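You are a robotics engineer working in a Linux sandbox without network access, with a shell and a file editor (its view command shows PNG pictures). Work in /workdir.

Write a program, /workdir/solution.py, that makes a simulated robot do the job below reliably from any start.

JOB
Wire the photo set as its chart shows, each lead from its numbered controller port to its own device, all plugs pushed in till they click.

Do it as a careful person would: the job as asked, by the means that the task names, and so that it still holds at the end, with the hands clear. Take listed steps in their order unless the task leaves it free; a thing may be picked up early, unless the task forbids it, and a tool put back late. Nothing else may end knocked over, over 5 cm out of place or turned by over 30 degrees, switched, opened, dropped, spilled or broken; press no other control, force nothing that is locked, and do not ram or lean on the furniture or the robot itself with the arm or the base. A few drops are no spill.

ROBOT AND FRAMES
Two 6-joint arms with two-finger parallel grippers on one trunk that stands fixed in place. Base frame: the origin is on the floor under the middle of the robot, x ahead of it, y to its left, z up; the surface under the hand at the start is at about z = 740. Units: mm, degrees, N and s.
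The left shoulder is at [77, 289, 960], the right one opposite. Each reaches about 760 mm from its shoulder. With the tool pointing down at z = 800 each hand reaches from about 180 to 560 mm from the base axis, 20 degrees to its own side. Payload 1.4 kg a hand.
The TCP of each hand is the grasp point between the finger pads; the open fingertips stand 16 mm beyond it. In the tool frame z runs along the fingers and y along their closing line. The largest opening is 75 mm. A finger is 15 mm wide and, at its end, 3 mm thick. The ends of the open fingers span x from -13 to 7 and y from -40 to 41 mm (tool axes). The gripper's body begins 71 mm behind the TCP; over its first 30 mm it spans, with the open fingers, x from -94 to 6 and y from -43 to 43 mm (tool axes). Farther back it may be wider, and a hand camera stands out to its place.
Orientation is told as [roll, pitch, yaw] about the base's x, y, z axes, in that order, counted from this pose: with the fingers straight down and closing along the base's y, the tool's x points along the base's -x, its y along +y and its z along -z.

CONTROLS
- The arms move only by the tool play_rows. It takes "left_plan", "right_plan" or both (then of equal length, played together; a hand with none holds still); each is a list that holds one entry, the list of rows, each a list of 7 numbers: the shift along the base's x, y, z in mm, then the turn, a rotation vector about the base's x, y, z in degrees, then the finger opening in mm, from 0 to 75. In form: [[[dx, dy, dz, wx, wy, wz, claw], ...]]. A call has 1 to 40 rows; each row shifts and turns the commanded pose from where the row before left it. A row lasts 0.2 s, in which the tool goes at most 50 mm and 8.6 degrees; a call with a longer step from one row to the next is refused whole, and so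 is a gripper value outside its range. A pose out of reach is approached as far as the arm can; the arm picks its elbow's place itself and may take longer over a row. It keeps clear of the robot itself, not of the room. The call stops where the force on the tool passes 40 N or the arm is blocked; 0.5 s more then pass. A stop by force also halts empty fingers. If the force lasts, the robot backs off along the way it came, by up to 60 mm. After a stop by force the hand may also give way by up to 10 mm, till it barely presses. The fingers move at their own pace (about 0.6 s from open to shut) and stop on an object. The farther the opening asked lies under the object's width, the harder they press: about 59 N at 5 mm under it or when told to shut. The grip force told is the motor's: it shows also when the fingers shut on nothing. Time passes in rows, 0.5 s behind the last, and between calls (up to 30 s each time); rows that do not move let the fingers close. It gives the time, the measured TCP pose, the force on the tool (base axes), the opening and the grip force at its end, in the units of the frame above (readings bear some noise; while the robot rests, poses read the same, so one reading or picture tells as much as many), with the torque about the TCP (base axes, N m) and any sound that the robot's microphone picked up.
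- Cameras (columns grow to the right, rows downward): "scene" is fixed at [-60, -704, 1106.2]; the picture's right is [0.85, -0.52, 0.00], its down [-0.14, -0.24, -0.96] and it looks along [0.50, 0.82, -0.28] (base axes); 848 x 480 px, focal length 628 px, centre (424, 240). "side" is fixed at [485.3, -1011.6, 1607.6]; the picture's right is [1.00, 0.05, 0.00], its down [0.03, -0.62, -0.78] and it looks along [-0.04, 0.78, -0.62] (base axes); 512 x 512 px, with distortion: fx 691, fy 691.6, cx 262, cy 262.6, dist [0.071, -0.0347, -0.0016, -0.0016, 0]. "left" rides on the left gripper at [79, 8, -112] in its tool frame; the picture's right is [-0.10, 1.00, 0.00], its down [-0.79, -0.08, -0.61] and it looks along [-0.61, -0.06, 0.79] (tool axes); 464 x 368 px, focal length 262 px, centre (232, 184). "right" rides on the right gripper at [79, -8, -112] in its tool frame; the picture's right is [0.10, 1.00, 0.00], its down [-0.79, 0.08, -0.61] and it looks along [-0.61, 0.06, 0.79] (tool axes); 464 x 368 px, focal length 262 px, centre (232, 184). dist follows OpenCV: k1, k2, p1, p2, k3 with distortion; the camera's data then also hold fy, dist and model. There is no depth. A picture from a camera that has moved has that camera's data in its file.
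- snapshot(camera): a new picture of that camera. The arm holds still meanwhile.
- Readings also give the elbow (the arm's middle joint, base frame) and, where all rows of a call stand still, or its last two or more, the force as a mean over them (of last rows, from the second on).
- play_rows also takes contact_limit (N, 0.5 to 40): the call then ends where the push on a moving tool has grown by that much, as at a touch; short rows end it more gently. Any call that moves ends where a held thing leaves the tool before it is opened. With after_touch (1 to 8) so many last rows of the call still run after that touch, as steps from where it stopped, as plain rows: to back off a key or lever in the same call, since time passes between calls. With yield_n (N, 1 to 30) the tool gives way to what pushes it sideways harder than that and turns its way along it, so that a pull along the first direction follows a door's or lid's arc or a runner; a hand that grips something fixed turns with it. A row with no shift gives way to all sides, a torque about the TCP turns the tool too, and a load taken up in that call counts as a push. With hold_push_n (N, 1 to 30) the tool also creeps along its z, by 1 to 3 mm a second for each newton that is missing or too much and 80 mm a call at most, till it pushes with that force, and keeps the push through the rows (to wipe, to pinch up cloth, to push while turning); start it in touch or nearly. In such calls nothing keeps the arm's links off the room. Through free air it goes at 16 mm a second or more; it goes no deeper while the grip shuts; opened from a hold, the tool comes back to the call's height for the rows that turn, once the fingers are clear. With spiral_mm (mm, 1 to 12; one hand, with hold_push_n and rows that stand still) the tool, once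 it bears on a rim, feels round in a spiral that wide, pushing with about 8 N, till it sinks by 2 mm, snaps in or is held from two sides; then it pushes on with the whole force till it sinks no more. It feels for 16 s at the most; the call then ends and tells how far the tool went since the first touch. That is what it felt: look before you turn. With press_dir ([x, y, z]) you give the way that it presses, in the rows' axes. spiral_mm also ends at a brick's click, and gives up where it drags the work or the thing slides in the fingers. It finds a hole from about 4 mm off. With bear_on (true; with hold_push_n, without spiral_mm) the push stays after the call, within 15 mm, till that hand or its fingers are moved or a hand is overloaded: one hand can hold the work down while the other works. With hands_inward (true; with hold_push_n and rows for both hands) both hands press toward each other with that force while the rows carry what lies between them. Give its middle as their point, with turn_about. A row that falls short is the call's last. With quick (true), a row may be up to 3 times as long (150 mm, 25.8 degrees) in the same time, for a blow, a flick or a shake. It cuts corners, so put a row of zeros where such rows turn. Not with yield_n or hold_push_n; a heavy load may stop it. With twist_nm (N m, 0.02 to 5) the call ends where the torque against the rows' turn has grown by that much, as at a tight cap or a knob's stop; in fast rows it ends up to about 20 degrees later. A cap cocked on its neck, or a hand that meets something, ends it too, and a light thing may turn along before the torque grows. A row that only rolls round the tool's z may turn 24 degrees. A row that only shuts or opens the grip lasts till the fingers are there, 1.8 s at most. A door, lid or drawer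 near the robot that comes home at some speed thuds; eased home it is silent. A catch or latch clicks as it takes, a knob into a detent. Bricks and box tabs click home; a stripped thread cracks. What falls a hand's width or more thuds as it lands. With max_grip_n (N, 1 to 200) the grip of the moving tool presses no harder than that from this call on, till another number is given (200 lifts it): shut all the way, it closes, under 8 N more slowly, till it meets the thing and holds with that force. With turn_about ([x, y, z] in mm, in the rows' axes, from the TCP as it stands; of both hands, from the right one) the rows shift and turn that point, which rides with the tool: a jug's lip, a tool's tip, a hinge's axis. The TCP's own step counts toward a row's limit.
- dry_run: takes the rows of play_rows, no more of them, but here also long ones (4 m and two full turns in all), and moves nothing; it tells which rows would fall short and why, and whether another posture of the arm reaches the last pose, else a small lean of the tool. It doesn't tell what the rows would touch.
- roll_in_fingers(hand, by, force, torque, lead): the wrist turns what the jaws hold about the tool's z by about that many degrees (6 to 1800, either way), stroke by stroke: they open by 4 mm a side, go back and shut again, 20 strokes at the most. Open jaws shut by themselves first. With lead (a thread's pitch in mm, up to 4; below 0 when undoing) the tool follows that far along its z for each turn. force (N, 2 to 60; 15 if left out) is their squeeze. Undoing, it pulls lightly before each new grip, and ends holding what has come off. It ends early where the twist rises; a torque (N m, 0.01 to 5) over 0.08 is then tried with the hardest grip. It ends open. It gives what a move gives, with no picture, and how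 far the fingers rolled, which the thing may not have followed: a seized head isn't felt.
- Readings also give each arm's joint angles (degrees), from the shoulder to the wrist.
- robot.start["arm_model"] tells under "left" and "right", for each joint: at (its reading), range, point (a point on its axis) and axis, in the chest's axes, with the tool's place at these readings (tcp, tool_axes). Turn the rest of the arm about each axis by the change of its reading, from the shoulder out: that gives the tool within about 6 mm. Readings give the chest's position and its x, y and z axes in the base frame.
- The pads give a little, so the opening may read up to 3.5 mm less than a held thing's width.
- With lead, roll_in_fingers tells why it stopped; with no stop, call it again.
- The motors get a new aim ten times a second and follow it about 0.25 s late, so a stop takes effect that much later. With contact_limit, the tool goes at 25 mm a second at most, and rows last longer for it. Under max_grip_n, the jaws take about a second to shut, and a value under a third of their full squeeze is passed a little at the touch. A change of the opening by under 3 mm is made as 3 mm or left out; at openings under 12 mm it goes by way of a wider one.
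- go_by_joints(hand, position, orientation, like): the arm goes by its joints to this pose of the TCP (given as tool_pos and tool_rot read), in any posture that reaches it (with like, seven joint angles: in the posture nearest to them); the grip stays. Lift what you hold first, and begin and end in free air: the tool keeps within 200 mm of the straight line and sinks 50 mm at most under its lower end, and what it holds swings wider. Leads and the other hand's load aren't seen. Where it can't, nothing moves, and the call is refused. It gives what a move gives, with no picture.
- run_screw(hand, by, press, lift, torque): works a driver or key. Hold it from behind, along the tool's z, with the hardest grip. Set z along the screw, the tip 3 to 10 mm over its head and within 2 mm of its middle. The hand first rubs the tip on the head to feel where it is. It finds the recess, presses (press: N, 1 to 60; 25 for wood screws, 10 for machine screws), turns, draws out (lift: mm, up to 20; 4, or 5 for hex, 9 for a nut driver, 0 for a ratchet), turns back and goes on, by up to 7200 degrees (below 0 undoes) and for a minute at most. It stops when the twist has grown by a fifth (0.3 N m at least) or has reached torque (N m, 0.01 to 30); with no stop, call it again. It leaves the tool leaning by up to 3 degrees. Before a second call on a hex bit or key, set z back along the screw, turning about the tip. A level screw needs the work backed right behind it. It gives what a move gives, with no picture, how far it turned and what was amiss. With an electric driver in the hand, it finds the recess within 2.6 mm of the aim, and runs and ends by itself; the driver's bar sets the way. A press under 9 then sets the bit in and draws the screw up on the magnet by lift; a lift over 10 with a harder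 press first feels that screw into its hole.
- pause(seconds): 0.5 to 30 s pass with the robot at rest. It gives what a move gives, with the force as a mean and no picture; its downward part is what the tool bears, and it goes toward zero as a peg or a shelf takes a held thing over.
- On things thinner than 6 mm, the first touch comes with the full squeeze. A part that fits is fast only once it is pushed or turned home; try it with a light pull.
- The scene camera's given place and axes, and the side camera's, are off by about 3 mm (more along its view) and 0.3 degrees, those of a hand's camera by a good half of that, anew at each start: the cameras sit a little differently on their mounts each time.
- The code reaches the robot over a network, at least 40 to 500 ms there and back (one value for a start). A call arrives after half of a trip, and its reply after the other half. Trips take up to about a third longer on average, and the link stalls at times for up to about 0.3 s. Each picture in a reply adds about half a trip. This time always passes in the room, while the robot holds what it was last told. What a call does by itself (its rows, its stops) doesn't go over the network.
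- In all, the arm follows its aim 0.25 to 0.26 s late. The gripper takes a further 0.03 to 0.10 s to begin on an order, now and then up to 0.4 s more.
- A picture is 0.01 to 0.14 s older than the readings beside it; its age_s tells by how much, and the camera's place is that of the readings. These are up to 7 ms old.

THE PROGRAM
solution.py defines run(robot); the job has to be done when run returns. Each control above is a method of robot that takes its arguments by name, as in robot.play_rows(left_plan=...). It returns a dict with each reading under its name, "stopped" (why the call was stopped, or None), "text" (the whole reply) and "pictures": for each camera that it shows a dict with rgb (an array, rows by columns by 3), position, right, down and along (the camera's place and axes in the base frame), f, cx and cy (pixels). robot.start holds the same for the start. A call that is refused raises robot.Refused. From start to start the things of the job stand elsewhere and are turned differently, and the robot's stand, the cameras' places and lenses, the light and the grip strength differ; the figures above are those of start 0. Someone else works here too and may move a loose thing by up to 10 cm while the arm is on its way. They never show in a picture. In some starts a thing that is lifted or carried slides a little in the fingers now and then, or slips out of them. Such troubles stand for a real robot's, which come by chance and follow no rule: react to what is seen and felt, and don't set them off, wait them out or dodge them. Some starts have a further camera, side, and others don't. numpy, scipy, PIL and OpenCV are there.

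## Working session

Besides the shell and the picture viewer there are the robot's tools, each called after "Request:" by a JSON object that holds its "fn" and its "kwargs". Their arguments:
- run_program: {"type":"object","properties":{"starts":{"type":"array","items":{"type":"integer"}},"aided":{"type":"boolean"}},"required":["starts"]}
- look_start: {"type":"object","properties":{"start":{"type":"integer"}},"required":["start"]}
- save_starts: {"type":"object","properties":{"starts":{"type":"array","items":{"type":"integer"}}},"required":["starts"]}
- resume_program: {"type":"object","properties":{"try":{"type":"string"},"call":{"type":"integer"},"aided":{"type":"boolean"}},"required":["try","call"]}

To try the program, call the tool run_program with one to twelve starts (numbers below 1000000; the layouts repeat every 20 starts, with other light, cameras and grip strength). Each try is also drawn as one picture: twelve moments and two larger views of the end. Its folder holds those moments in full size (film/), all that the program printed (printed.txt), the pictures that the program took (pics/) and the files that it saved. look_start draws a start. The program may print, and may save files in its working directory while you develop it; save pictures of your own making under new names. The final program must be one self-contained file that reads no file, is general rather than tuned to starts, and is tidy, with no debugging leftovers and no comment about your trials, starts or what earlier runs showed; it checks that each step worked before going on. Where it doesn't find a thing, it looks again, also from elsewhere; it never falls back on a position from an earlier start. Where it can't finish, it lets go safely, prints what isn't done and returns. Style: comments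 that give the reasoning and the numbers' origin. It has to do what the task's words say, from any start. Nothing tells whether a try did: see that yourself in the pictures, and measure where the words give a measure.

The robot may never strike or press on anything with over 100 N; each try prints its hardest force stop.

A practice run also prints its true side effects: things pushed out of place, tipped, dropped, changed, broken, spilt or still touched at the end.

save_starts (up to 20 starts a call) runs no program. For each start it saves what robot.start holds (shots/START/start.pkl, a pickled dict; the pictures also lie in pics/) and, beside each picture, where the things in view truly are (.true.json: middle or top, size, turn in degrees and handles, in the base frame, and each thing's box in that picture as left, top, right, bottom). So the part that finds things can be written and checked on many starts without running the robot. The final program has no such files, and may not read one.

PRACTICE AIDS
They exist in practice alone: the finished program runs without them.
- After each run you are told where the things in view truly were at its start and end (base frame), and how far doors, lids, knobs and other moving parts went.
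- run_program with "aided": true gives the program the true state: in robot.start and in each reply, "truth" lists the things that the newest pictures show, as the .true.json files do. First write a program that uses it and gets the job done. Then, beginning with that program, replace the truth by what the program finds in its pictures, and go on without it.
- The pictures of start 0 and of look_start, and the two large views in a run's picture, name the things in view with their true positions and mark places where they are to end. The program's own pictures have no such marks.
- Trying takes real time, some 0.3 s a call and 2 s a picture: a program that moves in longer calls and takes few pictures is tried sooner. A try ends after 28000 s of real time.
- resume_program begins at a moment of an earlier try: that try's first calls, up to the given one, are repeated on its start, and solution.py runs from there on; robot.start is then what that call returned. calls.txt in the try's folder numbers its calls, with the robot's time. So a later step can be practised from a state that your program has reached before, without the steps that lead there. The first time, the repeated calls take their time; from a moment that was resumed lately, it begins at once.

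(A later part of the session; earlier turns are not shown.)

```bash
cd /workdir; cat src/1_geometry* src/2_vision*
```

```text
"""Wires the photo set: five leads, each from its controller port to its device.

The set is bolted down as one row of boxes, so it serves as the yardstick: it is found in
the fixed cameras, and each arm then calibrates itself on it with its hand camera.  Every
plug is picked off the table with the hand leaning back, felt into its socket, and rocked
home under a growing push till it clicks.

Units: mm, degrees, N.  Unless said otherwise, places are in the set's frame: the base's
axes, with the origin on the table under port 3, on the line of the boxes' front faces.
"""
import functools
import itertools
from collections import namedtuple

import cv2
import numpy as np
from scipy.linalg import block_diag

X, Y, Z = np.eye(3)


def turn(vector):
    """Rotation matrix of a rotation vector in degrees."""
    return cv2.Rodrigues(np.radians(np.asarray(vector, float)))[0]


def turn_of(matrix):
    return np.degrees(cv2.Rodrigues(matrix)[0].ravel())


def unit(vectors):
    return vectors / (np.linalg.norm(vectors, axis=-1, keepdims=True) + 1e-9)


def tidy(matrix):
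    """The rotation nearest to a matrix of rounded axes."""
    u, _, v = np.linalg.svd(np.asarray(matrix, float))
    return u @ v


def grid(*ranges):
    return np.stack(np.meshgrid(*ranges, indexing="ij"), -1).reshape(-1, len(ranges))


def span(half, step):
    """Even steps from -half to half, zero among them."""
    return np.arange(-round(half / step), round(half / step) + 1) * float(step)


def wrap(angle):
    return (angle + 180) % 360 - 180


# ---------------------------------------------------------------------------- the set
# Its sizes were measured by fitting boxes to calibrated pictures; good to about 1 mm.

TABLE_HEIGHT = 740.0
Box = namedtuple("Box", "middle axes half pale")


def box(middle, size, roll=0, yaw=0, pale=False):
    return Box(np.array(middle, float), turn(yaw * Z) @ turn(roll * X), np.array(size) / 2, pale)


# Boxes with clean outlines: the cameras are calibrated on these.
LANDMARKS = [
    box((34, 345, 29.4), (68, 68, 56)),                          # foot of the back light
    box((61.3, 200, 29.4), (122.6, 124, 54.5), pale=True),       # turntable
    box((39, 0, 29.4), (78, 198, 56)),                           # controller
    box((28.7, -160, 29.4), (57.4, 61, 54.5), pale=True),        # timer
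    box((34, -255, 29.4), (68, 64, 56)),                         # foot of the camera
    box((34, -355, 29.4), (68, 68, 56)),                         # foot of the main light
    box((38.5, 338, 177.2), (98, 15.5, 68), 12, -15),            # head of the back light
    box((38.5, -348, 177.2), (98, 15.5, 68), -12, 10),           # head of the main light
    box((46.3, -263, 120.7), (81, 31, 52.6)),                    # body of the camera
]
OBSTACLES = LANDMARKS + [
    box((48, -230, 120.7), (42, 36, 42)),                        # lens
    box((62, 200, 63), (112, 112, 16)),                          # platter
    box((35, 345, 100), (12, 12, 90)),                           # the three stems
    box((35, -355, 100), (12, 12, 90)),
    box((35, -255, 76), (16, 16, 40)),
]

# The wide sockets take barrel plugs (10 mm pin), the narrow ones jack plugs (14 mm pin).
Socket = namedtuple("Socket", "y wide pale")
SOCKETS = {
    "port 1": Socket(80, True, False),
    "port 2": Socket(40, True, False),
    "port 3": Socket(0, True, False),
    "port 4": Socket(-40, False, False),
    "port 5": Socket(-80, False, False),
    "back light": Socket(345, True, False),
    "turntable": Socket(200, True, True),
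    "timer": Socket(-160, False, True),
    "camera": Socket(-255, False, False),
    "main light": Socket(-355, True, False),
}
SOCKET_HEIGHT = 30.0


def mouth(name):
    return np.array([0, SOCKETS[name].y, SOCKET_HEIGHT])


# A plug's body is a cylinder; a plug is told by this cylinder's middle and by its axis,
# which points to the pin.  Behind the body come 10 mm of strain relief.
PLUG_RADIUS, PLUG_HALF = 5.75, 13.0
SEATED = {name: box(mouth(name) - 20 * X, (40, 12, 12)) for name in SOCKETS}
Plug = namedtuple("Plug", "middle axis score")

# The leads' colours as (log red/green, log blue/green), counted from the table's colour,
# which takes out the light's and the camera's cast.
COLOURS = {
    "yellow": (0.03, -0.69),
    "red": (0.86, 0.20),
    "blue": (-0.41, 0.70),
    "green": (-0.53, -0.17),
    "white": (-0.11, 0.27),
}


def distance_to(points, body):
    """Distance of points from a box; below zero inside it."""
    beyond = np.abs((points - body.middle) @ body.axes) - body.half
    return np.linalg.norm(np.maximum(beyond, 0), axis=-1) + np.minimum(beyond.max(-1), 0)


def behind_set(points, eye):
    """Which points the set hides from an eye.  The boxes are shrunk by their edge radius,
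    so that they do not hide their own outlines."""
    hidden = np.zeros(len(points), bool)
    for body in OBSTACLES:
        start, ray = (eye - body.middle) @ body.axes, (points - eye) @ body.axes + 1e-9
        one, two = (2.5 - body.half - start) / ray, (body.half - 2.5 - start) / ray
        enter, leave = np.minimum(one, two).max(1), np.maximum(one, two).min(1)
        hidden |= (enter < leave) & (enter < 0.995) & (leave > 0)
    return hidden


def set_outline(eye, step=5.0, radius=2.5):
    """The set's outline as seen from an eye: points, outward normals, tangents, paleness."""
    parts = []
    for body in LANDMARKS:
        local_eye = (eye - body.middle) @ body.axes
        for along, signs in itertools.product(range(3), itertools.product((-1, 1), repeat=2)):
            corner = np.insert(np.array(signs, float), along, 0)
            tangent, core = np.eye(3)[along], corner * (body.half - radius)
            normal = unit(np.cross(local_eye - core, tangent))
            normal *= np.sign(normal @ corner)
            if (normal * corner).min() < 0:      # this rounded edge is not on the outline
                continue
            reach = body.half[along] - radius - 1
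            run = np.linspace(-reach, reach, max(2, int(2 * reach / step)))[:, None]
            points = (core + radius * normal + run * tangent) @ body.axes.T + body.middle
            rest = np.r_[body.axes @ normal, body.axes @ tangent, body.pale]
            parts.append(np.c_[points, np.tile(rest, (len(run), 1))])
    rows = np.concatenate(parts)
    rows = rows[~behind_set(rows[:, :3], eye)]
    return rows[:, :3], rows[:, 3:6], rows[:, 6:9], rows[:, 9] > 0


# --------------------------------------------------------------------------- the hand
# A pose is (x, y, z, yaw, roll, tilt): the place of GRIP, the way the hand faces, its lean
# to the side, and its lean back from fingers straight down.

DOWN = np.diag([-1.0, 1.0, -1.0])
# Where a lying plug's axis passes between the pads when the leaning fingertips are on the
# table (tool axes).
GRIP = np.array([-3.0, 0.0, 14.9])
# Cuts through a finger, taken from its outline in pictures: tool z, front x, thickness.
FINGER = [(17, -7, 3), (0, -19, 5), (-14, -35, 8.5), (-31, -55, 15.5), (-42, -75, 20),
          (-48, -98, 23), (-57, -98, 24)]
# The rest of the hand as (low corner, high corner): slide, motor, wrist, camera, its stalk.
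PALM = [((-98, -43, -85), (6, 43, -57)), ((-95, -30, -108), (-17, 30, -85)),
        ((-78, -34, -200), (-12, 34, -108)), ((70, -22, -136), (100, 22, -106)),
        ((-12, -12, -127), (70, 12, -115))]


def attitude(yaw, roll, tilt):
    return turn(yaw * Z) @ turn(roll * X) @ turn(-tilt * Y) @ DOWN


def angles_of(rotation):
    m = rotation @ DOWN
    return np.degrees([np.arctan2(-m[0, 1], m[1, 1]), np.arcsin(m[2, 1]),
                       np.arctan2(m[2, 0], m[2, 2])])


def held_axis(tilt):
    """The axis of a held plug that is level when the hand leans back by tilt (tool axes)."""
    return attitude(0, 0, tilt).T @ X


def hand_pieces(gap):
    """The hand as convex pieces of 2 x 2 x 2 corners in tool axes, fingers first."""
    pieces = []
    for side in (-1, 1):
        cuts = [[[(x, side * (gap / 2 + y), z) for y in (0, thick)] for x in (front, 5)]
                for z, front, thick in FINGER]
        pieces += [np.array(pair, float) for pair in zip(cuts, cuts[1:])]
    return pieces + [grid(*zip(low, high)).reshape(2, 2, 2, 3) for low, high in PALM]


@functools.cache
def hand_skin(gap):
    """Points at most 8 mm apart all over the hand, counted from GRIP."""
    points = []
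    for corners in hand_pieces(gap):
        counts = [int(np.linalg.norm(np.diff(corners, axis=k), axis=-1).max() / 8) + 2
                  for k in range(3)]
        mix = grid(*[np.linspace(0, 1, n) for n in counts])
        mix = mix[((mix == 0) | (mix == 1)).any(1)]
        weights = np.stack([1 - mix, mix], -1)
        points.append(np.einsum("ni,nj,nk,ijkx->nx", *weights.transpose(1, 0, 2), corners))
    return np.concatenate(points) - GRIP


def clearance(points, bodies):
    """Least distance between some points and some boxes; 100 stands for far."""
    middle = points.mean(0)
    near = [body for body in bodies if distance_to(middle, body) < 250]
    return min([distance_to(points, body).min() for body in near] + [100.0])


# ----------------------------------------------------------------------------- vision

FIXED_CAMERAS = ("scene", "side")                # the second is not always there


def sample(image, pixels):
    """Bilinear values of an image at any array of pixel places."""
    flat = np.nan_to_num(pixels).reshape(-1, 2).astype(np.float32)
    rows = np.pad(flat, ((0, 1024 - len(flat) % 1024), (0, 0))).reshape(-1, 1024, 2)
    values = cv2.remap(image, rows, None, cv2.INTER_LINEAR, borderMode=cv2.BORDER_REPLICATE)
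    shape = image.shape[2:]
    return values.reshape((-1,) + shape)[:len(flat)].reshape(pixels.shape[:-1] + shape)


def ramp(values, low, high):
    return np.clip((values - low) / (high - low), 0, 1)


class View:
    """A picture and the place of its camera."""

    def __init__(self, picture):
        self.place = np.array(picture["position"], float)
        self.axes = tidy([picture["right"], picture["down"], picture["along"]])
        self.focal = np.array([picture["f"], picture.get("fy", picture["f"])])
        self.centre = np.array([picture["cx"], picture["cy"]]) - 0.5
        self.dist = picture.get("dist")
        # In logarithms a shadow shifts the brightness and leaves the colour alone.  The
        # added 12 and 4 grey levels keep the grain of dark parts small.
        smooth = cv2.GaussianBlur(np.asarray(picture["rgb"], np.float32), (0, 0), 0.7)
        logs, finer = np.log(smooth + 12), np.log(smooth + 4)
        self.tone = np.dstack([logs.mean(2), logs[..., 0] - logs[..., 2]])   # light, warmth
        self.hue = np.dstack([finer[..., 0] - finer[..., 1], finer[..., 2] - finer[..., 1],
                              finer[..., 1]])
        self.free = np.ones(smooth.shape[:2], np.float32)
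        self.free[[0, 1, -2, -1]] = self.free[:, [0, 1, -2, -1]] = 0

    def pixels(self, local):
        """Pixel places of points in the camera's axes; far off for those out of its view."""
        flat = local[..., :2] / np.maximum(local[..., 2:], 1)
        square = (flat ** 2).sum(-1, keepdims=True)
        if self.dist is not None:
            k1, k2, p1, p2, k3 = self.dist
            flat = (flat * (1 + square * (k1 + square * (k2 + square * k3))
                            + 2 * (flat @ [p2, p1])[..., None]) + square * [p2, p1])
        return np.where((square < 2) & (local[..., 2:] > 20),
                        flat * self.focal + self.centre, -1e3)

    def project(self, points):
        return self.pixels((points - self.place) @ self.axes.T)

    def shows(self, pixels):
        return sample(self.free, pixels) > 0.99

    def cover(self, pieces, margin):
        """Marks convex things, given by their corners, as being in the way."""
        mask = np.zeros(self.free.shape, np.uint8)
        for corners in pieces:
            local = (corners.reshape(-1, 3) - self.place) @ self.axes.T
            pixels = local[:, :2] / np.maximum(local[:, 2:], 10) * self.focal + self.centre
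            cv2.fillConvexPoly(mask, cv2.convexHull(pixels.round().astype(np.int32)), 1)
        self.free[cv2.dilate(mask, np.ones((2 * margin + 1,) * 2, np.uint8)) > 0] = 0

    def across(self, points, normals, tangents):
        """Pixel places of outline points, and the outline's outward direction there."""
        pixels = self.project(points)
        side = unit(self.project(points + tangents) - pixels) @ [[0, 1], [-1, 0]]
        outward = ((self.project(points + normals) - pixels) * side).sum(-1, keepdims=True)
        return pixels, side * np.sign(outward)

    # ---- the set

    def edge_votes(self, pixels, sides):
        """For each set of outline pixels, how many lie on an edge of the right direction.
        Edges of over 3 % contrast count alike, so that print does not outvote outlines."""
        blurred = cv2.GaussianBlur(self.tone * np.float32([1, 2.5]), (0, 0), 1.8)
        gx, gy = (cv2.Sobel(blurred, cv2.CV_32F, *order) / 8 for order in ((1, 0), (0, 1)))
        xx, xy, yy = (gx * gx).sum(2), (gx * gy).sum(2), (gy * gy).sum(2)
        field = np.dstack([xx - yy, 2 * xy]) * (self.free / (xx + yy + 0.017 ** 2))[..., None]
        doubled = np.c_[sides[:, 0] ** 2 - sides[:, 1] ** 2, 2 * sides[:, 0] * sides[:, 1]]
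        return np.concatenate([(sample(field, part) * doubled).sum((1, 2)) for part in pixels])

    def edge_matches(self, reach):
        """The set's outline against the picture, looked for within reach pixels.
        Gives points, pixel directions, misses in pixels and weights."""
        points, normals, tangents, pale = set_outline(self.place)
        pixels, sides = self.across(points, normals, tangents)
        keep = self.shows(pixels + 3 * sides) & self.shows(pixels - 3 * sides)
        points, pixels, sides, pale = points[keep], pixels[keep], sides[keep], pale[keep]
        steps = span(reach + 1, 0.5)
        profile = sample(self.tone, pixels[:, None] + sides[:, None] * steps[:, None])
        light, warmth = (profile[:, 2:] - profile[:, :-2]).transpose(2, 0, 1)
        # Going outward, the picture gets lighter at a dark box, and warmer (wood) at both.
        rise = np.where(pale[:, None], 2.5 * warmth + 0.4 * np.abs(light), light + warmth)
        steps, inner = steps[2:-2], rise[:, 1:-1]
        peaks = (inner >= rise[:, :-2]) & (inner >= rise[:, 2:])
        liked = peaks * np.sqrt(np.maximum(inner, 0)) * np.exp(-0.5 * (steps / reach) ** 2)
        best, each = liked.argmax(1), np.arange(len(points))
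        before, top, after = (rise[each, best + k] for k in range(3))
        shift = np.clip((before - after) / np.minimum(before - 2 * top + after, -1e-6), -1, 1)
        weight = ramp(top, 0.025, 0.12) * peaks[each, best]
        return points, sides, steps[best] + shift / 4, weight

    def ring_matches(self):
        """Like edge_matches, for the empty sockets within 300 mm (farther ones blur away).
        On dark boxes they show as light rings, on pale boxes as dark dots."""
        found = []
        patch = grid(span(10.5, 0.5), span(10.5, 0.5)).reshape(43, 43, 2) @ [Y, Z]
        radii = np.linalg.norm(patch[10:-10, 10:-10], axis=-1)
        for name, socket in SOCKETS.items():
            point, ray = mouth(name), mouth(name) - self.place
            pixel = self.project(point)
            if np.linalg.norm(ray) > 300 or unit(ray)[0] < 0.45 or not self.shows(pixel):
                continue
            if socket.pale:
                shape = ramp(radii - (3.1 if socket.wide else 2.1), -0.8, 0.8)
            else:
                shape = np.exp(-((radii - (3.7 if socket.wide else 2.9)) / 0.9) ** 2)
            seen = sample(self.tone, self.project(point + patch))[..., 0]
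            likeness = cv2.matchTemplate(seen, shape.astype(np.float32), cv2.TM_CCOEFF_NORMED)
            i, j = np.unravel_index(likeness.argmax(), likeness.shape)
            if likeness[i, j] > 0.55 and 0 < min(i, j) and max(i, j) < len(likeness) - 1:
                top = np.maximum(likeness[i - 1:i + 2, j - 1:j + 2] - 0.7 * likeness[i, j], 0)
                place = (patch[i + 10:i + 13, j + 10:j + 13] * top[..., None]).sum((0, 1))
                miss = self.project(point + place / top.sum()) - pixel
                found += [np.r_[point, side, miss @ side, 1] for side in np.eye(2)]
        rows = np.array(found).reshape(-1, 7)
        return rows[:, :3], rows[:, 3:5], rows[:, 5], rows[:, 6]

    def match_set(self, reach):
        """Normal equations for a shift and turn of the camera that would lay the set onto
        the picture, and the counts of outline points that fit and that are in view."""
        edges = self.edge_matches(reach)
        # Points of one edge share their errors: about eight of them tell as much as a ring.
        groups = [(*edges[:3], edges[3] / 8)] + [self.ring_matches()] * (reach <= 6)
        points, sides, miss, weight = (np.concatenate(part) for part in zip(*groups))
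        slope = np.stack([((self.project(points + 0.1 * axis) - self.project(points))
                           * sides).sum(1) * 10 for axis in (X, Y, Z)], 1)
        rows = -np.c_[slope, np.radians(np.cross(points - self.place, slope))]
        # A match is good to 0.4 px in the picture and 0.5 mm in the model.
        variance = 0.4 ** 2 + 0.5 ** 2 * (slope ** 2).sum(1)
        weight = weight / variance / (1 + miss ** 2 / (2 * variance + (reach / 3) ** 2)) ** 2
        fitting = (edges[3] * (np.abs(edges[2]) < 1.2)).sum()
        return rows.T @ (rows * weight[:, None]), rows.T @ (weight * miss), fitting, len(edges[0])

    # ---- the plugs

    def table_hue(self):
        """The table's colour and brightness in this picture, or None if it hardly shows."""
        pixels = self.project(grid(np.arange(-230, -10, 6.0), span(500, 6), [0.0]))
        pixels = pixels[self.shows(pixels)]
        return np.median(sample(self.hue, pixels), 0) if len(pixels) > 100 else None

    def likeness(self, colour, table):
        """Per pixel, from 0 to 1: how much it looks like a lead of that colour."""
        hue, aim = self.hue - table.astype(np.float32), np.float32(COLOURS[colour])
        along = hue[..., :2] @ aim / (aim @ aim)
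        aside = np.linalg.norm(hue[..., :2] - along[..., None] * aim, axis=-1)
        like = ramp(along, 0.25, 0.75) * ramp(aside - 0.25 * np.linalg.norm(aim), 0.2, 0.05)
        if colour == "white":
            # Black things are as neutral as white ones, and blue is "whiter than white".
            like *= ramp(hue[..., 2], -1.1, -0.5)
            like *= 1 - cv2.dilate(ramp(along, 1.7, 2.1), np.ones((5, 5), np.uint8))
        return like.astype(np.float32)

    def plug_outline(self, middle, axis, shifts, width):
        """For each shift of a plug, places width pixels inside and outside its outline."""
        eye = self.place - middle
        side = unit(np.cross(axis, eye))
        up, front = np.cross(side, axis), np.sign(eye @ axis)
        rows = [np.r_[a * axis + sign * radius * side, sign * side, axis] for sign in (-1, 1)
                for a, radius in [(a, PLUG_RADIUS) for a in span(11, 2.75)]
                + [(-16, 3.3), (-19, 2.9), (-22, 2.5)]]
        # Of each end, half the rim is outline; the strain relief hides the rear one's middle.
        for end, angles in ((1, span(60, 15)), (-1, (-65, -55, -45, 45, 55, 65))):
            for c, s in zip(np.cos(np.radians(angles)), np.sin(np.radians(angles))):
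                radial = -end * front * c * up + s * side
                rows.append(np.r_[end * (PLUG_HALF - 0.3) * axis + (PLUG_RADIUS - 0.4) * radial,
                                  end * axis, np.cross(axis, radial)])
        points, normals, tangents = np.split(np.array(rows), 3, axis=1)
        sides = width * self.across(middle + points, normals, tangents)[1]
        pixels = self.project(middle + points + shifts[:, None])
        return pixels - sides, pixels + sides

    def plug_scores(self, like, middle, axis, shifts, width):
        """From 0 to 1 for each shift: how well a plug's outline parts its colour from the rest."""
        inner, outer = self.plug_outline(middle, axis, shifts, width)
        return ((sample(like, inner) - sample(like, outer)) * sample(self.free, inner)).mean(1)

    def fit_lying(self, like, plug, reach, swing):
        """The best fit of a plug on the table within reach mm and swing degrees of a guess."""
        best = plug
        for reach, swing in ((reach, swing), (reach / 5, swing / 3), (0.6, 1.5)):
            guess, best = best, None
            shifts = grid(span(reach, reach / 6), span(reach, reach / 6), [0.0])
            scale = self.focal[0] / np.linalg.norm(guess.middle - self.place)
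            for angle in span(swing, swing / 3):
                axis = turn(angle * Z) @ guess.axis
                width = np.clip(reach * scale / 5, 1.3, 3.0)
                scores = self.plug_scores(like, guess.middle, axis, shifts, width)
                if best is None or scores.max() > best.score:
                    best = Plug(guess.middle + shifts[scores.argmax()], axis, scores.max())
        return best

    def fit_pitch(self, like, plug):
        """A lying plug may point up or down, on a cable or by its own cable's twist; its middle
        is then higher.  Seen slantwise that changes its length.  It has to show clearly."""
        best, sight = plug, self.place - plug.middle
        for pitch in np.radians(span(25, 5)):
            axis = np.cos(pitch) * plug.axis + np.sin(pitch) * Z
            middle = plug.middle + sight * 15 * abs(np.sin(pitch)) / sight[2]
            shifts = grid(span(7, 0.7), span(1.2, 0.6)) @ [plug.axis, np.cross(Z, plug.axis)]
            scores = self.plug_scores(like, middle, axis, shifts, 1.3)
            if scores.max() > max(best.score, plug.score + 0.08):
                best = Plug(middle + shifts[scores.argmax()], axis, scores.max())
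        return best

    def find_lying(self, like):
        """All plugs of a colour that lie on the table, the clearest first.  Beyond 480 mm, or
        from less than 25 degrees above the table, they are too small to be trusted."""
        spots = grid(np.arange(-360.0, -12, 2), span(560, 2), [PLUG_RADIUS])
        pixels, ranges = self.project(spots), np.linalg.norm(spots - self.place, axis=1)
        keep = (ranges < min(480, self.place[2] / 0.42)) & (sample(like * self.free, pixels) > 0.4)
        spots, pixels, scale = spots[keep], pixels[keep], self.focal[0] / ranges[keep]
        # Only a plug is thick enough to fill a ring of 4.5 mm radius, from any side.
        ring = np.array([turn(angle * Z)[:2, 0] for angle in range(0, 360, 30)])
        around = [sample(like, pixels[:, None] + radius * scale[:, None, None] * ring).mean(1)
                  for radius in (4.5, 12)]
        thick, plugs = around[0] * (around[1] < 0.6), []
        while len(spots) and thick.max() > 0.55 and len(plugs) < 6:
            spot, fits = spots[thick.argmax()], []
            for angle in range(0, 360, 15):
                axis = turn(angle * Z) @ X
                shifts = grid(span(12, 2), span(3, 1.5)) @ [axis, np.cross(Z, axis)]
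                scores = self.plug_scores(like, spot, axis, shifts, 2.0)
                fits.append(Plug(spot + shifts[scores.argmax()], axis, scores.max()))
            best = max(fits, key=lambda plug: plug.score + 0.4 * self.tail(like, plug))
            plugs.append(self.fit_lying(like, best, 3, 12))
            for done, radius in ((spot, 8), (plugs[-1].middle - 3 * plugs[-1].axis, 20)):
                thick[np.linalg.norm(spots - done, axis=1) < radius] = 0
        plugs.sort(key=lambda plug: -plug.score)
        return [plug for k, plug in enumerate(plugs)
                if all(np.linalg.norm(plug.middle - other.middle) > 14 for other in plugs[:k])]

    def tail(self, like, plug):
        """From 0 to 1: how surely a cable leaves the plug's rear end, farther than a pin."""
        ways = np.array([turn(angle * Z) @ plug.axis for angle in span(25, 2.5)])
        points = plug.middle - np.arange(24, 50, 3.0)[:, None, None] * ways
        return sample(like * self.free, self.project(points)).max(1).mean()

    def fit_seated(self, like, name):
        """How far a plug stands out of a socket (0 when home), and the score of that fit."""
        shifts = grid(np.arange(-14, 3.1, 0.5), span(3.5, 0.5), [0.0])
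        fits = []
        for angle in span(9, 3):
            axis = turn(angle * Z) @ X
            scores = self.plug_scores(like, mouth(name) - PLUG_HALF * axis, axis, shifts, 1.5)
            fits.append((-shifts[scores.argmax(), 0], scores.max()))
        return max(fits, key=lambda fit: fit[1])

    def held_share(self, like, frame, tilt):
        """From 0 to 1: how much of a colour shows where a held plug's rear end has to be."""
        axis, side = frame[1] @ held_axis(tilt), frame[1] @ Y
        points = frame[0] + grid([-13.0, -17, -21], span(2, 2)) @ [axis, side]
        shifts = grid(span(6, 1), span(2, 1)) @ [np.cross(axis, side), side]
        return sample(like, self.project(points + shifts[:, None])).mean(1).max()


def locate_set(pictures):
    """The set's origin in the base frame: the place on the table where its outline gathers
    most votes in the fixed cameras.  It stands square to the robot and within its reach."""
    places = grid(np.arange(420, 640, 3.0), span(240, 3), [TABLE_HEIGHT])
    guess, votes = places.mean(0), 0
    for view in (View(pictures[name]) for name in FIXED_CAMERAS if name in pictures):
        points, normals, tangents, _ = set_outline(view.place - guess, step=8)
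        sides = view.across(points + guess, normals, tangents)[1]
        votes = votes + view.edge_votes((view.project(points + part[:, None])
                                         for part in np.array_split(places, 12)), sides)
    return places[votes.argmax()]
```

```bash
cd /workdir; cat src/3_arm.py
```

```text
# ---------------------------------------------------------------------------- the arms

JOINTS = [0, 1, 3, 4, 5, 6]          # the readings list seven; the third does not move
# Joint stiffness in N m / rad, measured by pushing on the table.  At the fingertips that is
# only about 0.2 N / mm, so pushes have to be commanded as joint offsets.
STIFFNESS = np.array([80.0, 80, 80, 15, 10, 10])
# Friction stops a joint this many degrees short of its command, going up and going down.
LAG = np.array([[0.4, 1.25, 0.7, 1.1, 1.15, 0.95], [-0.4, -1.25, -1.3, -1.2, -0.8, -0.95]])

# The calibration.  Per joint, in degrees: its zero, its sag per N m and half its gear's play.
# Then the camera's seat (shift, turn), the set's origin, and the lean of the whole arm.
ZERO, SAG, PLAY, SEAT = (slice(k, k + 6) for k in (0, 6, 12, 18))
ORIGIN, LEAN = slice(24, 27), slice(27, 30)
# What to expect of these and how much they vary, from fits of hand pictures to the set.
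USUAL = np.r_[[0.0] * 6, 0.04, 0.04, 0.04, 0.5, 0.35, 0.35, 0.18, 0, 0, 0.2, 0.22, 0.22,
              [0] * 9, 0.1, -0.8, 0]
SPREAD = np.r_[1, 1, 1, 3, 2.5, 2.5, 0.01, 0.03, 0.04, 0.15, 0.15, 0.01,
               0.07, 0.01, 0.01, 0.25, 0.2, 0.25, [1.5] * 3, [0.2] * 3, 10, 6, 3, [0.25] * 3]
# What the calibration leaves unexplained in any one posture, per joint.
LOCAL_SPREAD = np.array([0.13, 0.08, 0.1, 0.27, 0.23, 0.28])

# Now and then a joint stands a few degrees off in one posture; this is allowed for at need.
LOOSE = np.diag(np.r_[[2.0] * 6, [0.001] * 24] ** 2)
# Search widths in pixels, step by step, for laying the set's outline on a picture.
NARROW, WIDE, WIDEST = (9, 7, 5, 4, 3, 2), (14, 12, 10, 8, 6, 4, 3, 2), (22, 18, 14, 11, 9, 7, 5, 4, 3, 2)

NO_FORCE = np.zeros(3)
Chain = namedtuple("Chain", "place tool jacobian gravity pivots axes")


class Arm:
    """One arm, steered by the true angles of its links ("links") rather than by its
    motors' readings ("motors"), which are off by several degrees."""

    def __init__(self, robot, side, origin, home):
        self.robot, self.side, self.reply = robot, side, robot.start
        self.home = home                 # the sockets that are done, and their plugs' colours
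        self.outward = 1 if side == "left" else -1
        model, chest = robot.start["arm_model"][side], np.array(robot.start["chest position"])
        self.at = np.array(model["at"])[JOINTS]
        self.limits = np.array(model["range"])[JOINTS].T
        self.points = np.array(model["point"])[JOINTS] + chest
        self.axes = unit(np.array(model["axis"])[JOINTS])
        self.tcp, self.tool = model["tcp"] + chest, tidy(model["tool_axes"]).T
        self.cal, self.cov, self.local = USUAL.copy(), np.diag(SPREAD ** 2), np.zeros(6)
        self.cal[ORIGIN] = origin
        self.motors, self.lag = self.at, LAG.copy()
        self.drift = np.zeros(6)         # from -1 to 1: the way that each motor last went
        self.strain = np.zeros(6)        # the joints' torques for the push that is commanded
        self.tug = np.zeros(6)           # joint offsets that make up for a held lead's pull
        self.gap, self.heard, self.in_doubt = 75, "", True
        self.read(self.reply)
        self.command = self.motors
        place, rotation = self.chain(self.motors)[:2]
        view = View(robot.start["pictures"][side])
        self.seat = rotation.T @ (view.place - place), rotation.T @ view.axes.T

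    # ---- kinematics

    def chain(self, angles, point=np.zeros(3)):
        """The arm's model at some joint angles, in the base frame: a tool point's place, the
        tool's axes, the point's Jacobian (mm and degrees per degree), gravity's torques."""
        rotation, shift, pivots, axes = np.eye(3), np.zeros(3), np.zeros((6, 3)), np.zeros((6, 3))
        for j in range(6):
            pivots[j], axes[j] = rotation @ self.points[j] + shift, rotation @ self.axes[j]
            step = turn(axes[j] * (angles[j] - self.at[j]))
            rotation, shift = step @ rotation, step @ (shift - pivots[j]) + pivots[j]
        tcp, tool = rotation @ self.tcp + shift, rotation @ self.tool
        place = tcp + tool @ point
        # Rough weights (N) of the links will do, since the sag per N m is calibrated.
        middles = np.array([(pivots[1] + pivots[2]) / 2, (pivots[2] + pivots[3]) / 2,
                            pivots[4], pivots[5], tcp + tool @ [-35, 0, -95]])
        carried = np.triu(np.tile([12.0, 9, 4, 4, 7], (6, 1)), -1)
        levers = carried @ middles - carried.sum(1)[:, None] * pivots
        gravity = (levers[:, 0] * axes[:, 1] - levers[:, 1] * axes[:, 0]) / 1000
        jacobian = np.c_[np.radians(np.cross(axes, place - pivots)), axes].T
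        return Chain(place, tool, jacobian, gravity, pivots, axes)

    def solve(self, place, rotation, angles, point=np.zeros(3)):
        """Joint angles near the given ones for a pose of the model, or None."""
        for _ in range(30):
            at, tool, jacobian = self.chain(angles, point)[:3]
            miss = np.r_[place - at, turn_of(rotation @ tool.T)]
            if np.abs(miss).max() < 0.005:
                return angles
            step = np.linalg.solve(jacobian.T @ jacobian + 1e-4 * np.eye(6), jacobian.T @ miss)
            angles = angles + step * min(1, 15 / np.abs(step).max())
        return None

    def in_set(self, places, cal):
        """Places of the model, taken into the set's frame."""
        return (places - self.points[1]) @ turn(cal[LEAN]).T + self.points[1] - cal[ORIGIN]

    def bearings(self, motors, drift):
        """What ZERO, SAG and PLAY are multiplied by.  A link trails its motor across the
        gear's play, unless a load of over about 0.15 N m holds it to one side."""
        load = self.chain(motors).gravity - self.strain
        return np.array([np.ones(6), load, np.tanh(load / 0.12 - 1.2 * drift)])

    def offsets(self, motors, drift):
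        return (self.cal[:SEAT.start].reshape(3, 6) * self.bearings(motors, drift)).sum(0) + self.local

    def links(self):
        return self.motors + self.offsets(self.motors, self.drift)

    def frame(self):
        """The true place of GRIP and the tool's true axes."""
        place, rotation = self.chain(self.links(), GRIP)[:2]
        return self.in_set(place, self.cal), turn(self.cal[LEAN]) @ rotation

    def pose(self):
        place, rotation = self.frame()
        return np.r_[place, angles_of(rotation)]

    def links_for(self, pose, near=None):
        """Link angles for a pose, or None if it is too far.  Without near, the search starts
        from a plain posture that faces the place."""
        back, away = turn(-self.cal[LEAN]), pose[:3] + self.cal[ORIGIN] - self.points[1]
        if near is None:
            bearing, mirror = np.degrees(np.arctan2(away[1], away[0])), -self.outward
            near = np.array([mirror * bearing, 40, 95, 30, 90, mirror * wrap(bearing - pose[3])])
        return self.solve(self.points[1] + back @ away, back @ attitude(*pose[3:]), near, GRIP)

    def within(self, links, margin):
        return np.clip(links, *(self.limits + self.cal[ZERO] + [[margin], [-margin]]))

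    def room(self, links, skin):
        """Least distance from the set and its plugs of the hand's skin, and of the wrist's motors
        and the forearm's end, which are taken as balls of 46 mm radius."""
        place, tool, _, _, pivots, axes = self.chain(links, GRIP)
        motor = pivots[4] + 22 * axes[4] * np.sign(axes[4] @ (pivots[4] - pivots[5]))
        balls = np.array([motor, pivots[3], 0.75 * pivots[3] + 0.25 * pivots[2]])
        bodies = OBSTACLES + [SEATED[name] for name in self.home]
        return min(clearance(self.in_set(place + skin @ tool.T, self.cal), bodies),
                   clearance(self.in_set(balls, self.cal), OBSTACLES) - 46)

    def fits(self, pose, skin, room):
        """Whether the arm can take a pose clear of the set, 4 degrees inside its limits, and with
        its elbow bent; nearly stretched, it does not follow its rows."""
        links = self.links_for(pose)
        return (links is not None and (self.within(links, 4) == links).all() and links[2] > 32
                and self.room(links, skin) > room)

    # ---- moving

    def track(self, motors):
        self.drift = np.clip(self.drift + (motors - self.motors) / 0.25, -1, 1)
        self.motors = motors

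    def listen(self, reply):
        self.heard += str(reply.get("heard") or "")
        return reply

    def read(self, reply):
        """Takes the motors' angles from the tool's pose, which is told more finely."""
        roll, pitch, yaw = reply[self.side + "_tool_rot"]
        rotation = turn(yaw * Z) @ turn(pitch * Y) @ turn(roll * X) @ DOWN
        rough = np.array(reply[self.side + "_joint angles"])[JOINTS]
        fine = self.solve(np.array(reply[self.side + "_tool_pos"]), rotation, rough)
        self.reply = self.listen(reply)
        self.track(rough if fine is None else fine)

    def send(self, commands, **options):
        """Plays joint commands, one to a row.  A stop ends it."""
        rows, (place, rotation) = [], self.chain(self.command)[:2]
        for command in commands:
            new_place, new_rotation = self.chain(command)[:2]
            step = np.r_[new_place - place, turn_of(new_rotation @ rotation.T)]
            parts = int(max(np.linalg.norm(step[:3]) / 48, np.linalg.norm(step[3:]) / 8.3)) + 1
            rows += [(step / parts).tolist() + [float(self.gap)]] * parts
            place, rotation = new_place, new_rotation
        self.command = commands[-1]
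        for first in range(0, len(rows), 40):
            plan = {self.side + "_plan": [rows[first:first + 40]]}
            try:
                self.read(self.robot.play_rows(**plan, **options))
            except self.robot.Refused:
                trace("REFUSED rows")
                self.command, self.in_doubt = self.motors, True
                return False
            if self.reply["stopped"]:            # the robot then drops its command
                trace("STOPPED", self.reply["stopped"][:90], self.reply[self.side + "_contact_force"])
                self.command, self.strain = self.motors, np.zeros(6)
                return False
        return True

    def resync(self):
        """Rows add to a command that the robot may have cut short without a word (near its
        limits or its other arm).  This states the command anew; it needs free air."""
        place, rotation = self.chain(self.command)[:2]
        m = rotation @ DOWN
        angles = np.arctan2(m[2, 1], m[2, 2]), -np.arcsin(m[2, 0]), np.arctan2(m[1, 0], m[0, 0])
        try:
            self.read(self.robot.go_by_joints(
                hand=self.side, position=place.tolist(), orientation=np.degrees(angles).tolist(),
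                like=np.insert(self.command, 2, 0).tolist()))
            self.in_doubt = False
        except self.robot.Refused:
            trace("REFUSED resync")
            self.in_doubt = True

    def path(self, poses, step):
        """Link angles through poses, as far as the joints' limits allow, or None if one of them
        is out of reach.  The way is straight; where it cannot be, the joints turn evenly."""
        start, path = self.pose(), [self.links()]
        for pose in poses:
            change, end, leg = pose - start, self.links_for(pose), [path[-1]]
            if end is None:
                return None
            count = int(max(np.linalg.norm(change[:3]) / step, np.linalg.norm(change[3:]) / 6)) + 1
            while leg[-1] is not None and len(leg) <= count:
                leg.append(self.links_for(start + change * len(leg) / count, leg[-1]))
            if leg[-1] is None or np.abs(leg[-1] - end).max() > 5:
                leg = np.linspace(leg[0], end, max(count, int(np.abs(end - leg[0]).max() / 6)) + 1)
            path += [self.within(links, 2.5) for links in leg[1:]]
            start = pose
        return path[1:]

    def follow(self, path, force=NO_FORCE, point=GRIP):
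        """Moves through link angles and tells whether it could.  Each joint is commanded ahead
        by its lag in the way that it goes, and by as much as makes a tool point, if that is
        held back, push with a force (one, or one to a row).  That sets in over three rows."""
        held, lag, drift = self.links(), self.lag.mean(0), self.drift
        commands, run, before = [], np.zeros(6), self.strain
        for k, (links, push) in enumerate(zip(path, np.broadcast_to(force, (len(path), 3)))):
            change = np.where(np.abs(links - held) > 0.12, links - held, 0)
            run = np.where(change * run < 0, 0, run) + change
            lag = np.where(change > 0, self.lag[0], np.where(change < 0, self.lag[1], lag))
            held, drift = held + change, np.where(change != 0, np.sign(change), drift)
            strain = np.degrees(self.chain(links, point).jacobian[:3]).T @ push / 1000
            self.strain = before + (strain - before) * min(1, (k + 1) / min(3, len(path)))
            motors = held - self.offsets(held - self.cal[ZERO], drift)
            commands.append(motors + lag + self.tug + np.degrees(self.strain / STIFFNESS))
        self.in_doubt |= np.abs(force).max() > 10
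        if not self.send(commands):
            return False
        self.drift = np.where(np.abs(run) > 1.5, drift, self.drift)
        # In free air, what a joint falls short by is its own friction, or a held lead's tug.
        short = (motors - self.motors) * (not force.any())
        if self.gap == 0:
            self.tug = np.clip(self.tug + 0.6 * short * (np.abs(run) > 0.3), -2.5, 2.5)
        else:
            self.lag += 0.3 * np.array([run > 1, run < -1]) * np.clip(short, -0.5, 0.5)
            self.lag = np.clip(self.lag, LAG - 0.7, LAG + 0.7)
        return True

    def move(self, pose, step, force=NO_FORCE, point=GRIP):
        """Moves in a straight line, step mm to a row.  Tells whether it could."""
        path = self.path([pose], step)
        done = path is not None and self.follow(path, force, point)
        self.in_doubt |= not force.any() and np.linalg.norm(self.pose()[:3] - pose[:3]) > 10
        trace("  move", pose, "miss", self.pose() - pose, "" if done else "FAILED")
        return done

    def travel(self, goal, step=30.0):
        """Goes to a pose: straight, or drawn back from the row, or also raised and upright.
        It takes the first way that keeps 15 mm off the set (or what its ends allow), or else
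        the roomiest that does not touch.  Tells whether it got there."""
        if self.in_doubt:
            self.resync()
        self.local = np.zeros(6)
        start, skin = self.pose(), hand_skin(max(self.gap, 12))
        if self.gap == 0:                        # a held plug sticks out by 27 mm
            skin = np.r_[skin, [27 * held_axis(start[5])]]
        goal, routes = np.r_[goal[:3], wrap(goal[3]), goal[4:]], [[]]
        for back, height, lean in ((-80, 0, 1), (-140, 0, 1), (-170, 130, 0.3)):
            one, two = (np.r_[min(p[0], back), p[1], max(p[2], height), p[3], p[4:] * lean]
                        for p in (start, goal))
            routes += [[one], [two], [one, two]]
        best, most, first = None, -np.inf, self.room(self.links(), skin)
        for route in routes:
            path = self.path(route + [goal], step)
            rooms = [self.room(links, skin) for links in path or []]
            if rooms and min(rooms) > most:
                best, most = path, min(rooms)
                if most > min(15, first - 1, rooms[-1] - 1):
                    break
        done = most > min(0, first - 2) and self.follow(best + best[-1:])     # one row to settle
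        miss = np.linalg.norm(self.pose()[:3] - goal[:3])
        trace("  travel", self.side, goal, len(route), most, "miss", self.pose() - goal, "" if done else "FAILED")
        self.in_doubt = miss > 8
        return done and miss < 25

    def grip(self, gap, **options):
        """Sets the opening and waits for the fingers."""
        self.gap, self.tug = gap, np.zeros(6)
        self.send([self.command], **options)

    def opening(self):
        return self.reply[self.side + "_finger_gap"]

    # ---- looking

    def snap(self):
        """A picture by the hand camera, its own hand marked, placed by the calibration."""
        view = View(self.listen(self.robot.snapshot(camera=self.side))["pictures"][self.side])
        rotation = view.axes.T @ self.seat[1].T
        place = view.place - rotation @ self.seat[0]
        motors = self.solve(place, rotation, self.motors)      # it may have crept since
        self.track(self.motors if motors is None else motors)
        view.motors, view.bearings = self.motors, self.bearings(self.motors, self.drift)
        view.cover([place + piece @ rotation.T for piece in hand_pieces(self.opening())[:-3]], 4)
        self.aim(view, self.cal, self.local)
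        trace("  snap", view=view, arm=self, quiet=True)
        return view

    def aim(self, view, cal, local):
        """Places a view's camera by a calibration.  Gives the change of its place and axes
        with each number of cal and local."""
        links = view.motors + (cal[:SEAT.start].reshape(3, 6) * view.bearings).sum(0) + local
        place, rotation, jacobian = self.chain(links, self.seat[0] + cal[SEAT][:3])[:3]
        view.place = self.in_set(place, cal)
        view.axes = (turn(cal[LEAN]) @ rotation @ turn(cal[SEAT][3:]) @ self.seat[1]).T
        leaning = np.r_[np.radians(np.cross(np.eye(3), place - self.points[1])).T, np.eye(3)]
        return np.hstack([jacobian * row for row in view.bearings]
                         + [block_diag(rotation, rotation), -np.eye(6, 3), leaning, jacobian])

    def fit(self, views, reaches, cal, cov):
        """Refines a calibration till the set lies on the views, searching ever more narrowly;
        cov tells how far it may stray from the present one.  Gives it, its covariance, the
        views' own joint offsets, and their counts of fit."""
        size = len(cal)
        prior = block_diag(np.linalg.inv(cov), *[np.diag(LOCAL_SPREAD ** -2)] * len(views))
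        mean, state = (np.r_[start, np.zeros(6 * len(views))] for start in (self.cal, cal))
        for reach in reaches:
            matrix, pull, counts = prior.copy(), prior @ (mean - state), []
            for k, view in enumerate(views):
                part = np.r_[:size, size + 6 * k:size + 6 * k + 6]
                slopes = self.aim(view, state[:size], state[part[size:]])
                own_matrix, own_pull, *count = view.match_set(reach)
                matrix[np.ix_(part, part)] += slopes.T @ own_matrix @ slopes
                pull[part] += slopes.T @ own_pull
                counts.append(count)
            state = state + np.linalg.solve(matrix, pull)
        return (state[:size], np.linalg.inv(matrix)[:size, :size], state[size:].reshape(-1, 6),
                np.array(counts))

    def first_guess(self, view, cov):
        """A rough calibration from one view: the best turn of the hand, up to 8 degrees."""
        slopes = self.aim(view, self.cal, np.zeros(6))[:, :len(self.cal)]
        points, normals, tangents, _ = set_outline(view.place, step=8)
        pixels, sides = view.across(points, normals, tangents)
        keep = (np.abs(pixels - view.centre) < view.centre + 40).all(1)
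        turns = grid(span(8, 0.7), span(8, 0.7), span(7, 1.4)) @ view.axes
        rotations = np.array([turn(vector) for vector in turns])
        pivot = view.place + 137 * view.axes[2]               # about the fingertips
        places = pivot + rotations @ (view.place - pivot)
        local = (points[keep] - places[:, None]) @ rotations @ view.axes.T
        best = view.edge_votes([view.pixels(local)], sides[keep]).argmax()
        doubt = slopes @ cov @ slopes.T + np.diag([10.0, 10, 10, 1, 1, 1]) ** 2
        change = np.r_[places[best] - view.place, turns[best]]
        return self.cal + cov @ slopes.T @ np.linalg.solve(doubt, change)

    def calibrate(self, views):
        """The first calibration.  Each view gives a guess; the one that leads to the best fit
        of all views wins.  Tells whether the set was really seen."""
        results = []
        for view in views:
            guess = self.fit([view], WIDE[:-2], self.first_guess(view, self.cov), self.cov)[0]
            results.append(self.fit(views, WIDE, guess, self.cov))
        cal, cov, locals_, counts = max(results, key=lambda result: result[3][:, 0].sum())
        trace("  cal", (counts[:, 0] / np.maximum(counts[:, 1], 1)).round(2).tolist(), [int(r[3][:, 0].sum()) for r in results])
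        if counts[:, 0].sum() < 0.5 * counts[:, 1].sum() + 50:
            return False
        self.cal, self.cov = cal, cov
        for view, local in zip(views, locals_):
            self.aim(view, cal, local)
        return True

    def look(self):
        """A picture that also corrects the calibration, if enough of the set fits in it.
        A good fit takes in three quarters of the outline; below that it searches more widely."""
        view = self.snap()
        best = self.fit([view], NARROW, self.cal, self.cov)
        if best[3][0, 0] < 0.75 * best[3][0, 1]:
            wider = self.fit([view], WIDEST, self.cal, self.cov)
            best = wider if wider[3][0, 0] > 1.1 * best[3][0, 0] else best
        cal, cov, (local,), ((fitting, seen),) = best
        trace("", before=self.pose(), quiet=True)
        if fitting > 0.5 * seen + 8:
            self.cal, self.cov, self.local = cal, cov, local
        elif seen > 60:
            cal, _, (local,), ((fitting, seen),) = self.fit([view], WIDE, self.first_guess(view, LOOSE), LOOSE)
            trace("LOOSE", fitting, seen, (cal - self.cal)[ZERO])
            if fitting > 0.5 * seen + 8:
                self.local = local + (cal - self.cal)[ZERO]
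        self.aim(view, self.cal, self.local)
        trace("  look", int(fitting), int(seen), "rings", len(view.ring_matches()[0]) // 2, view=view, arm=self)
        return view
```

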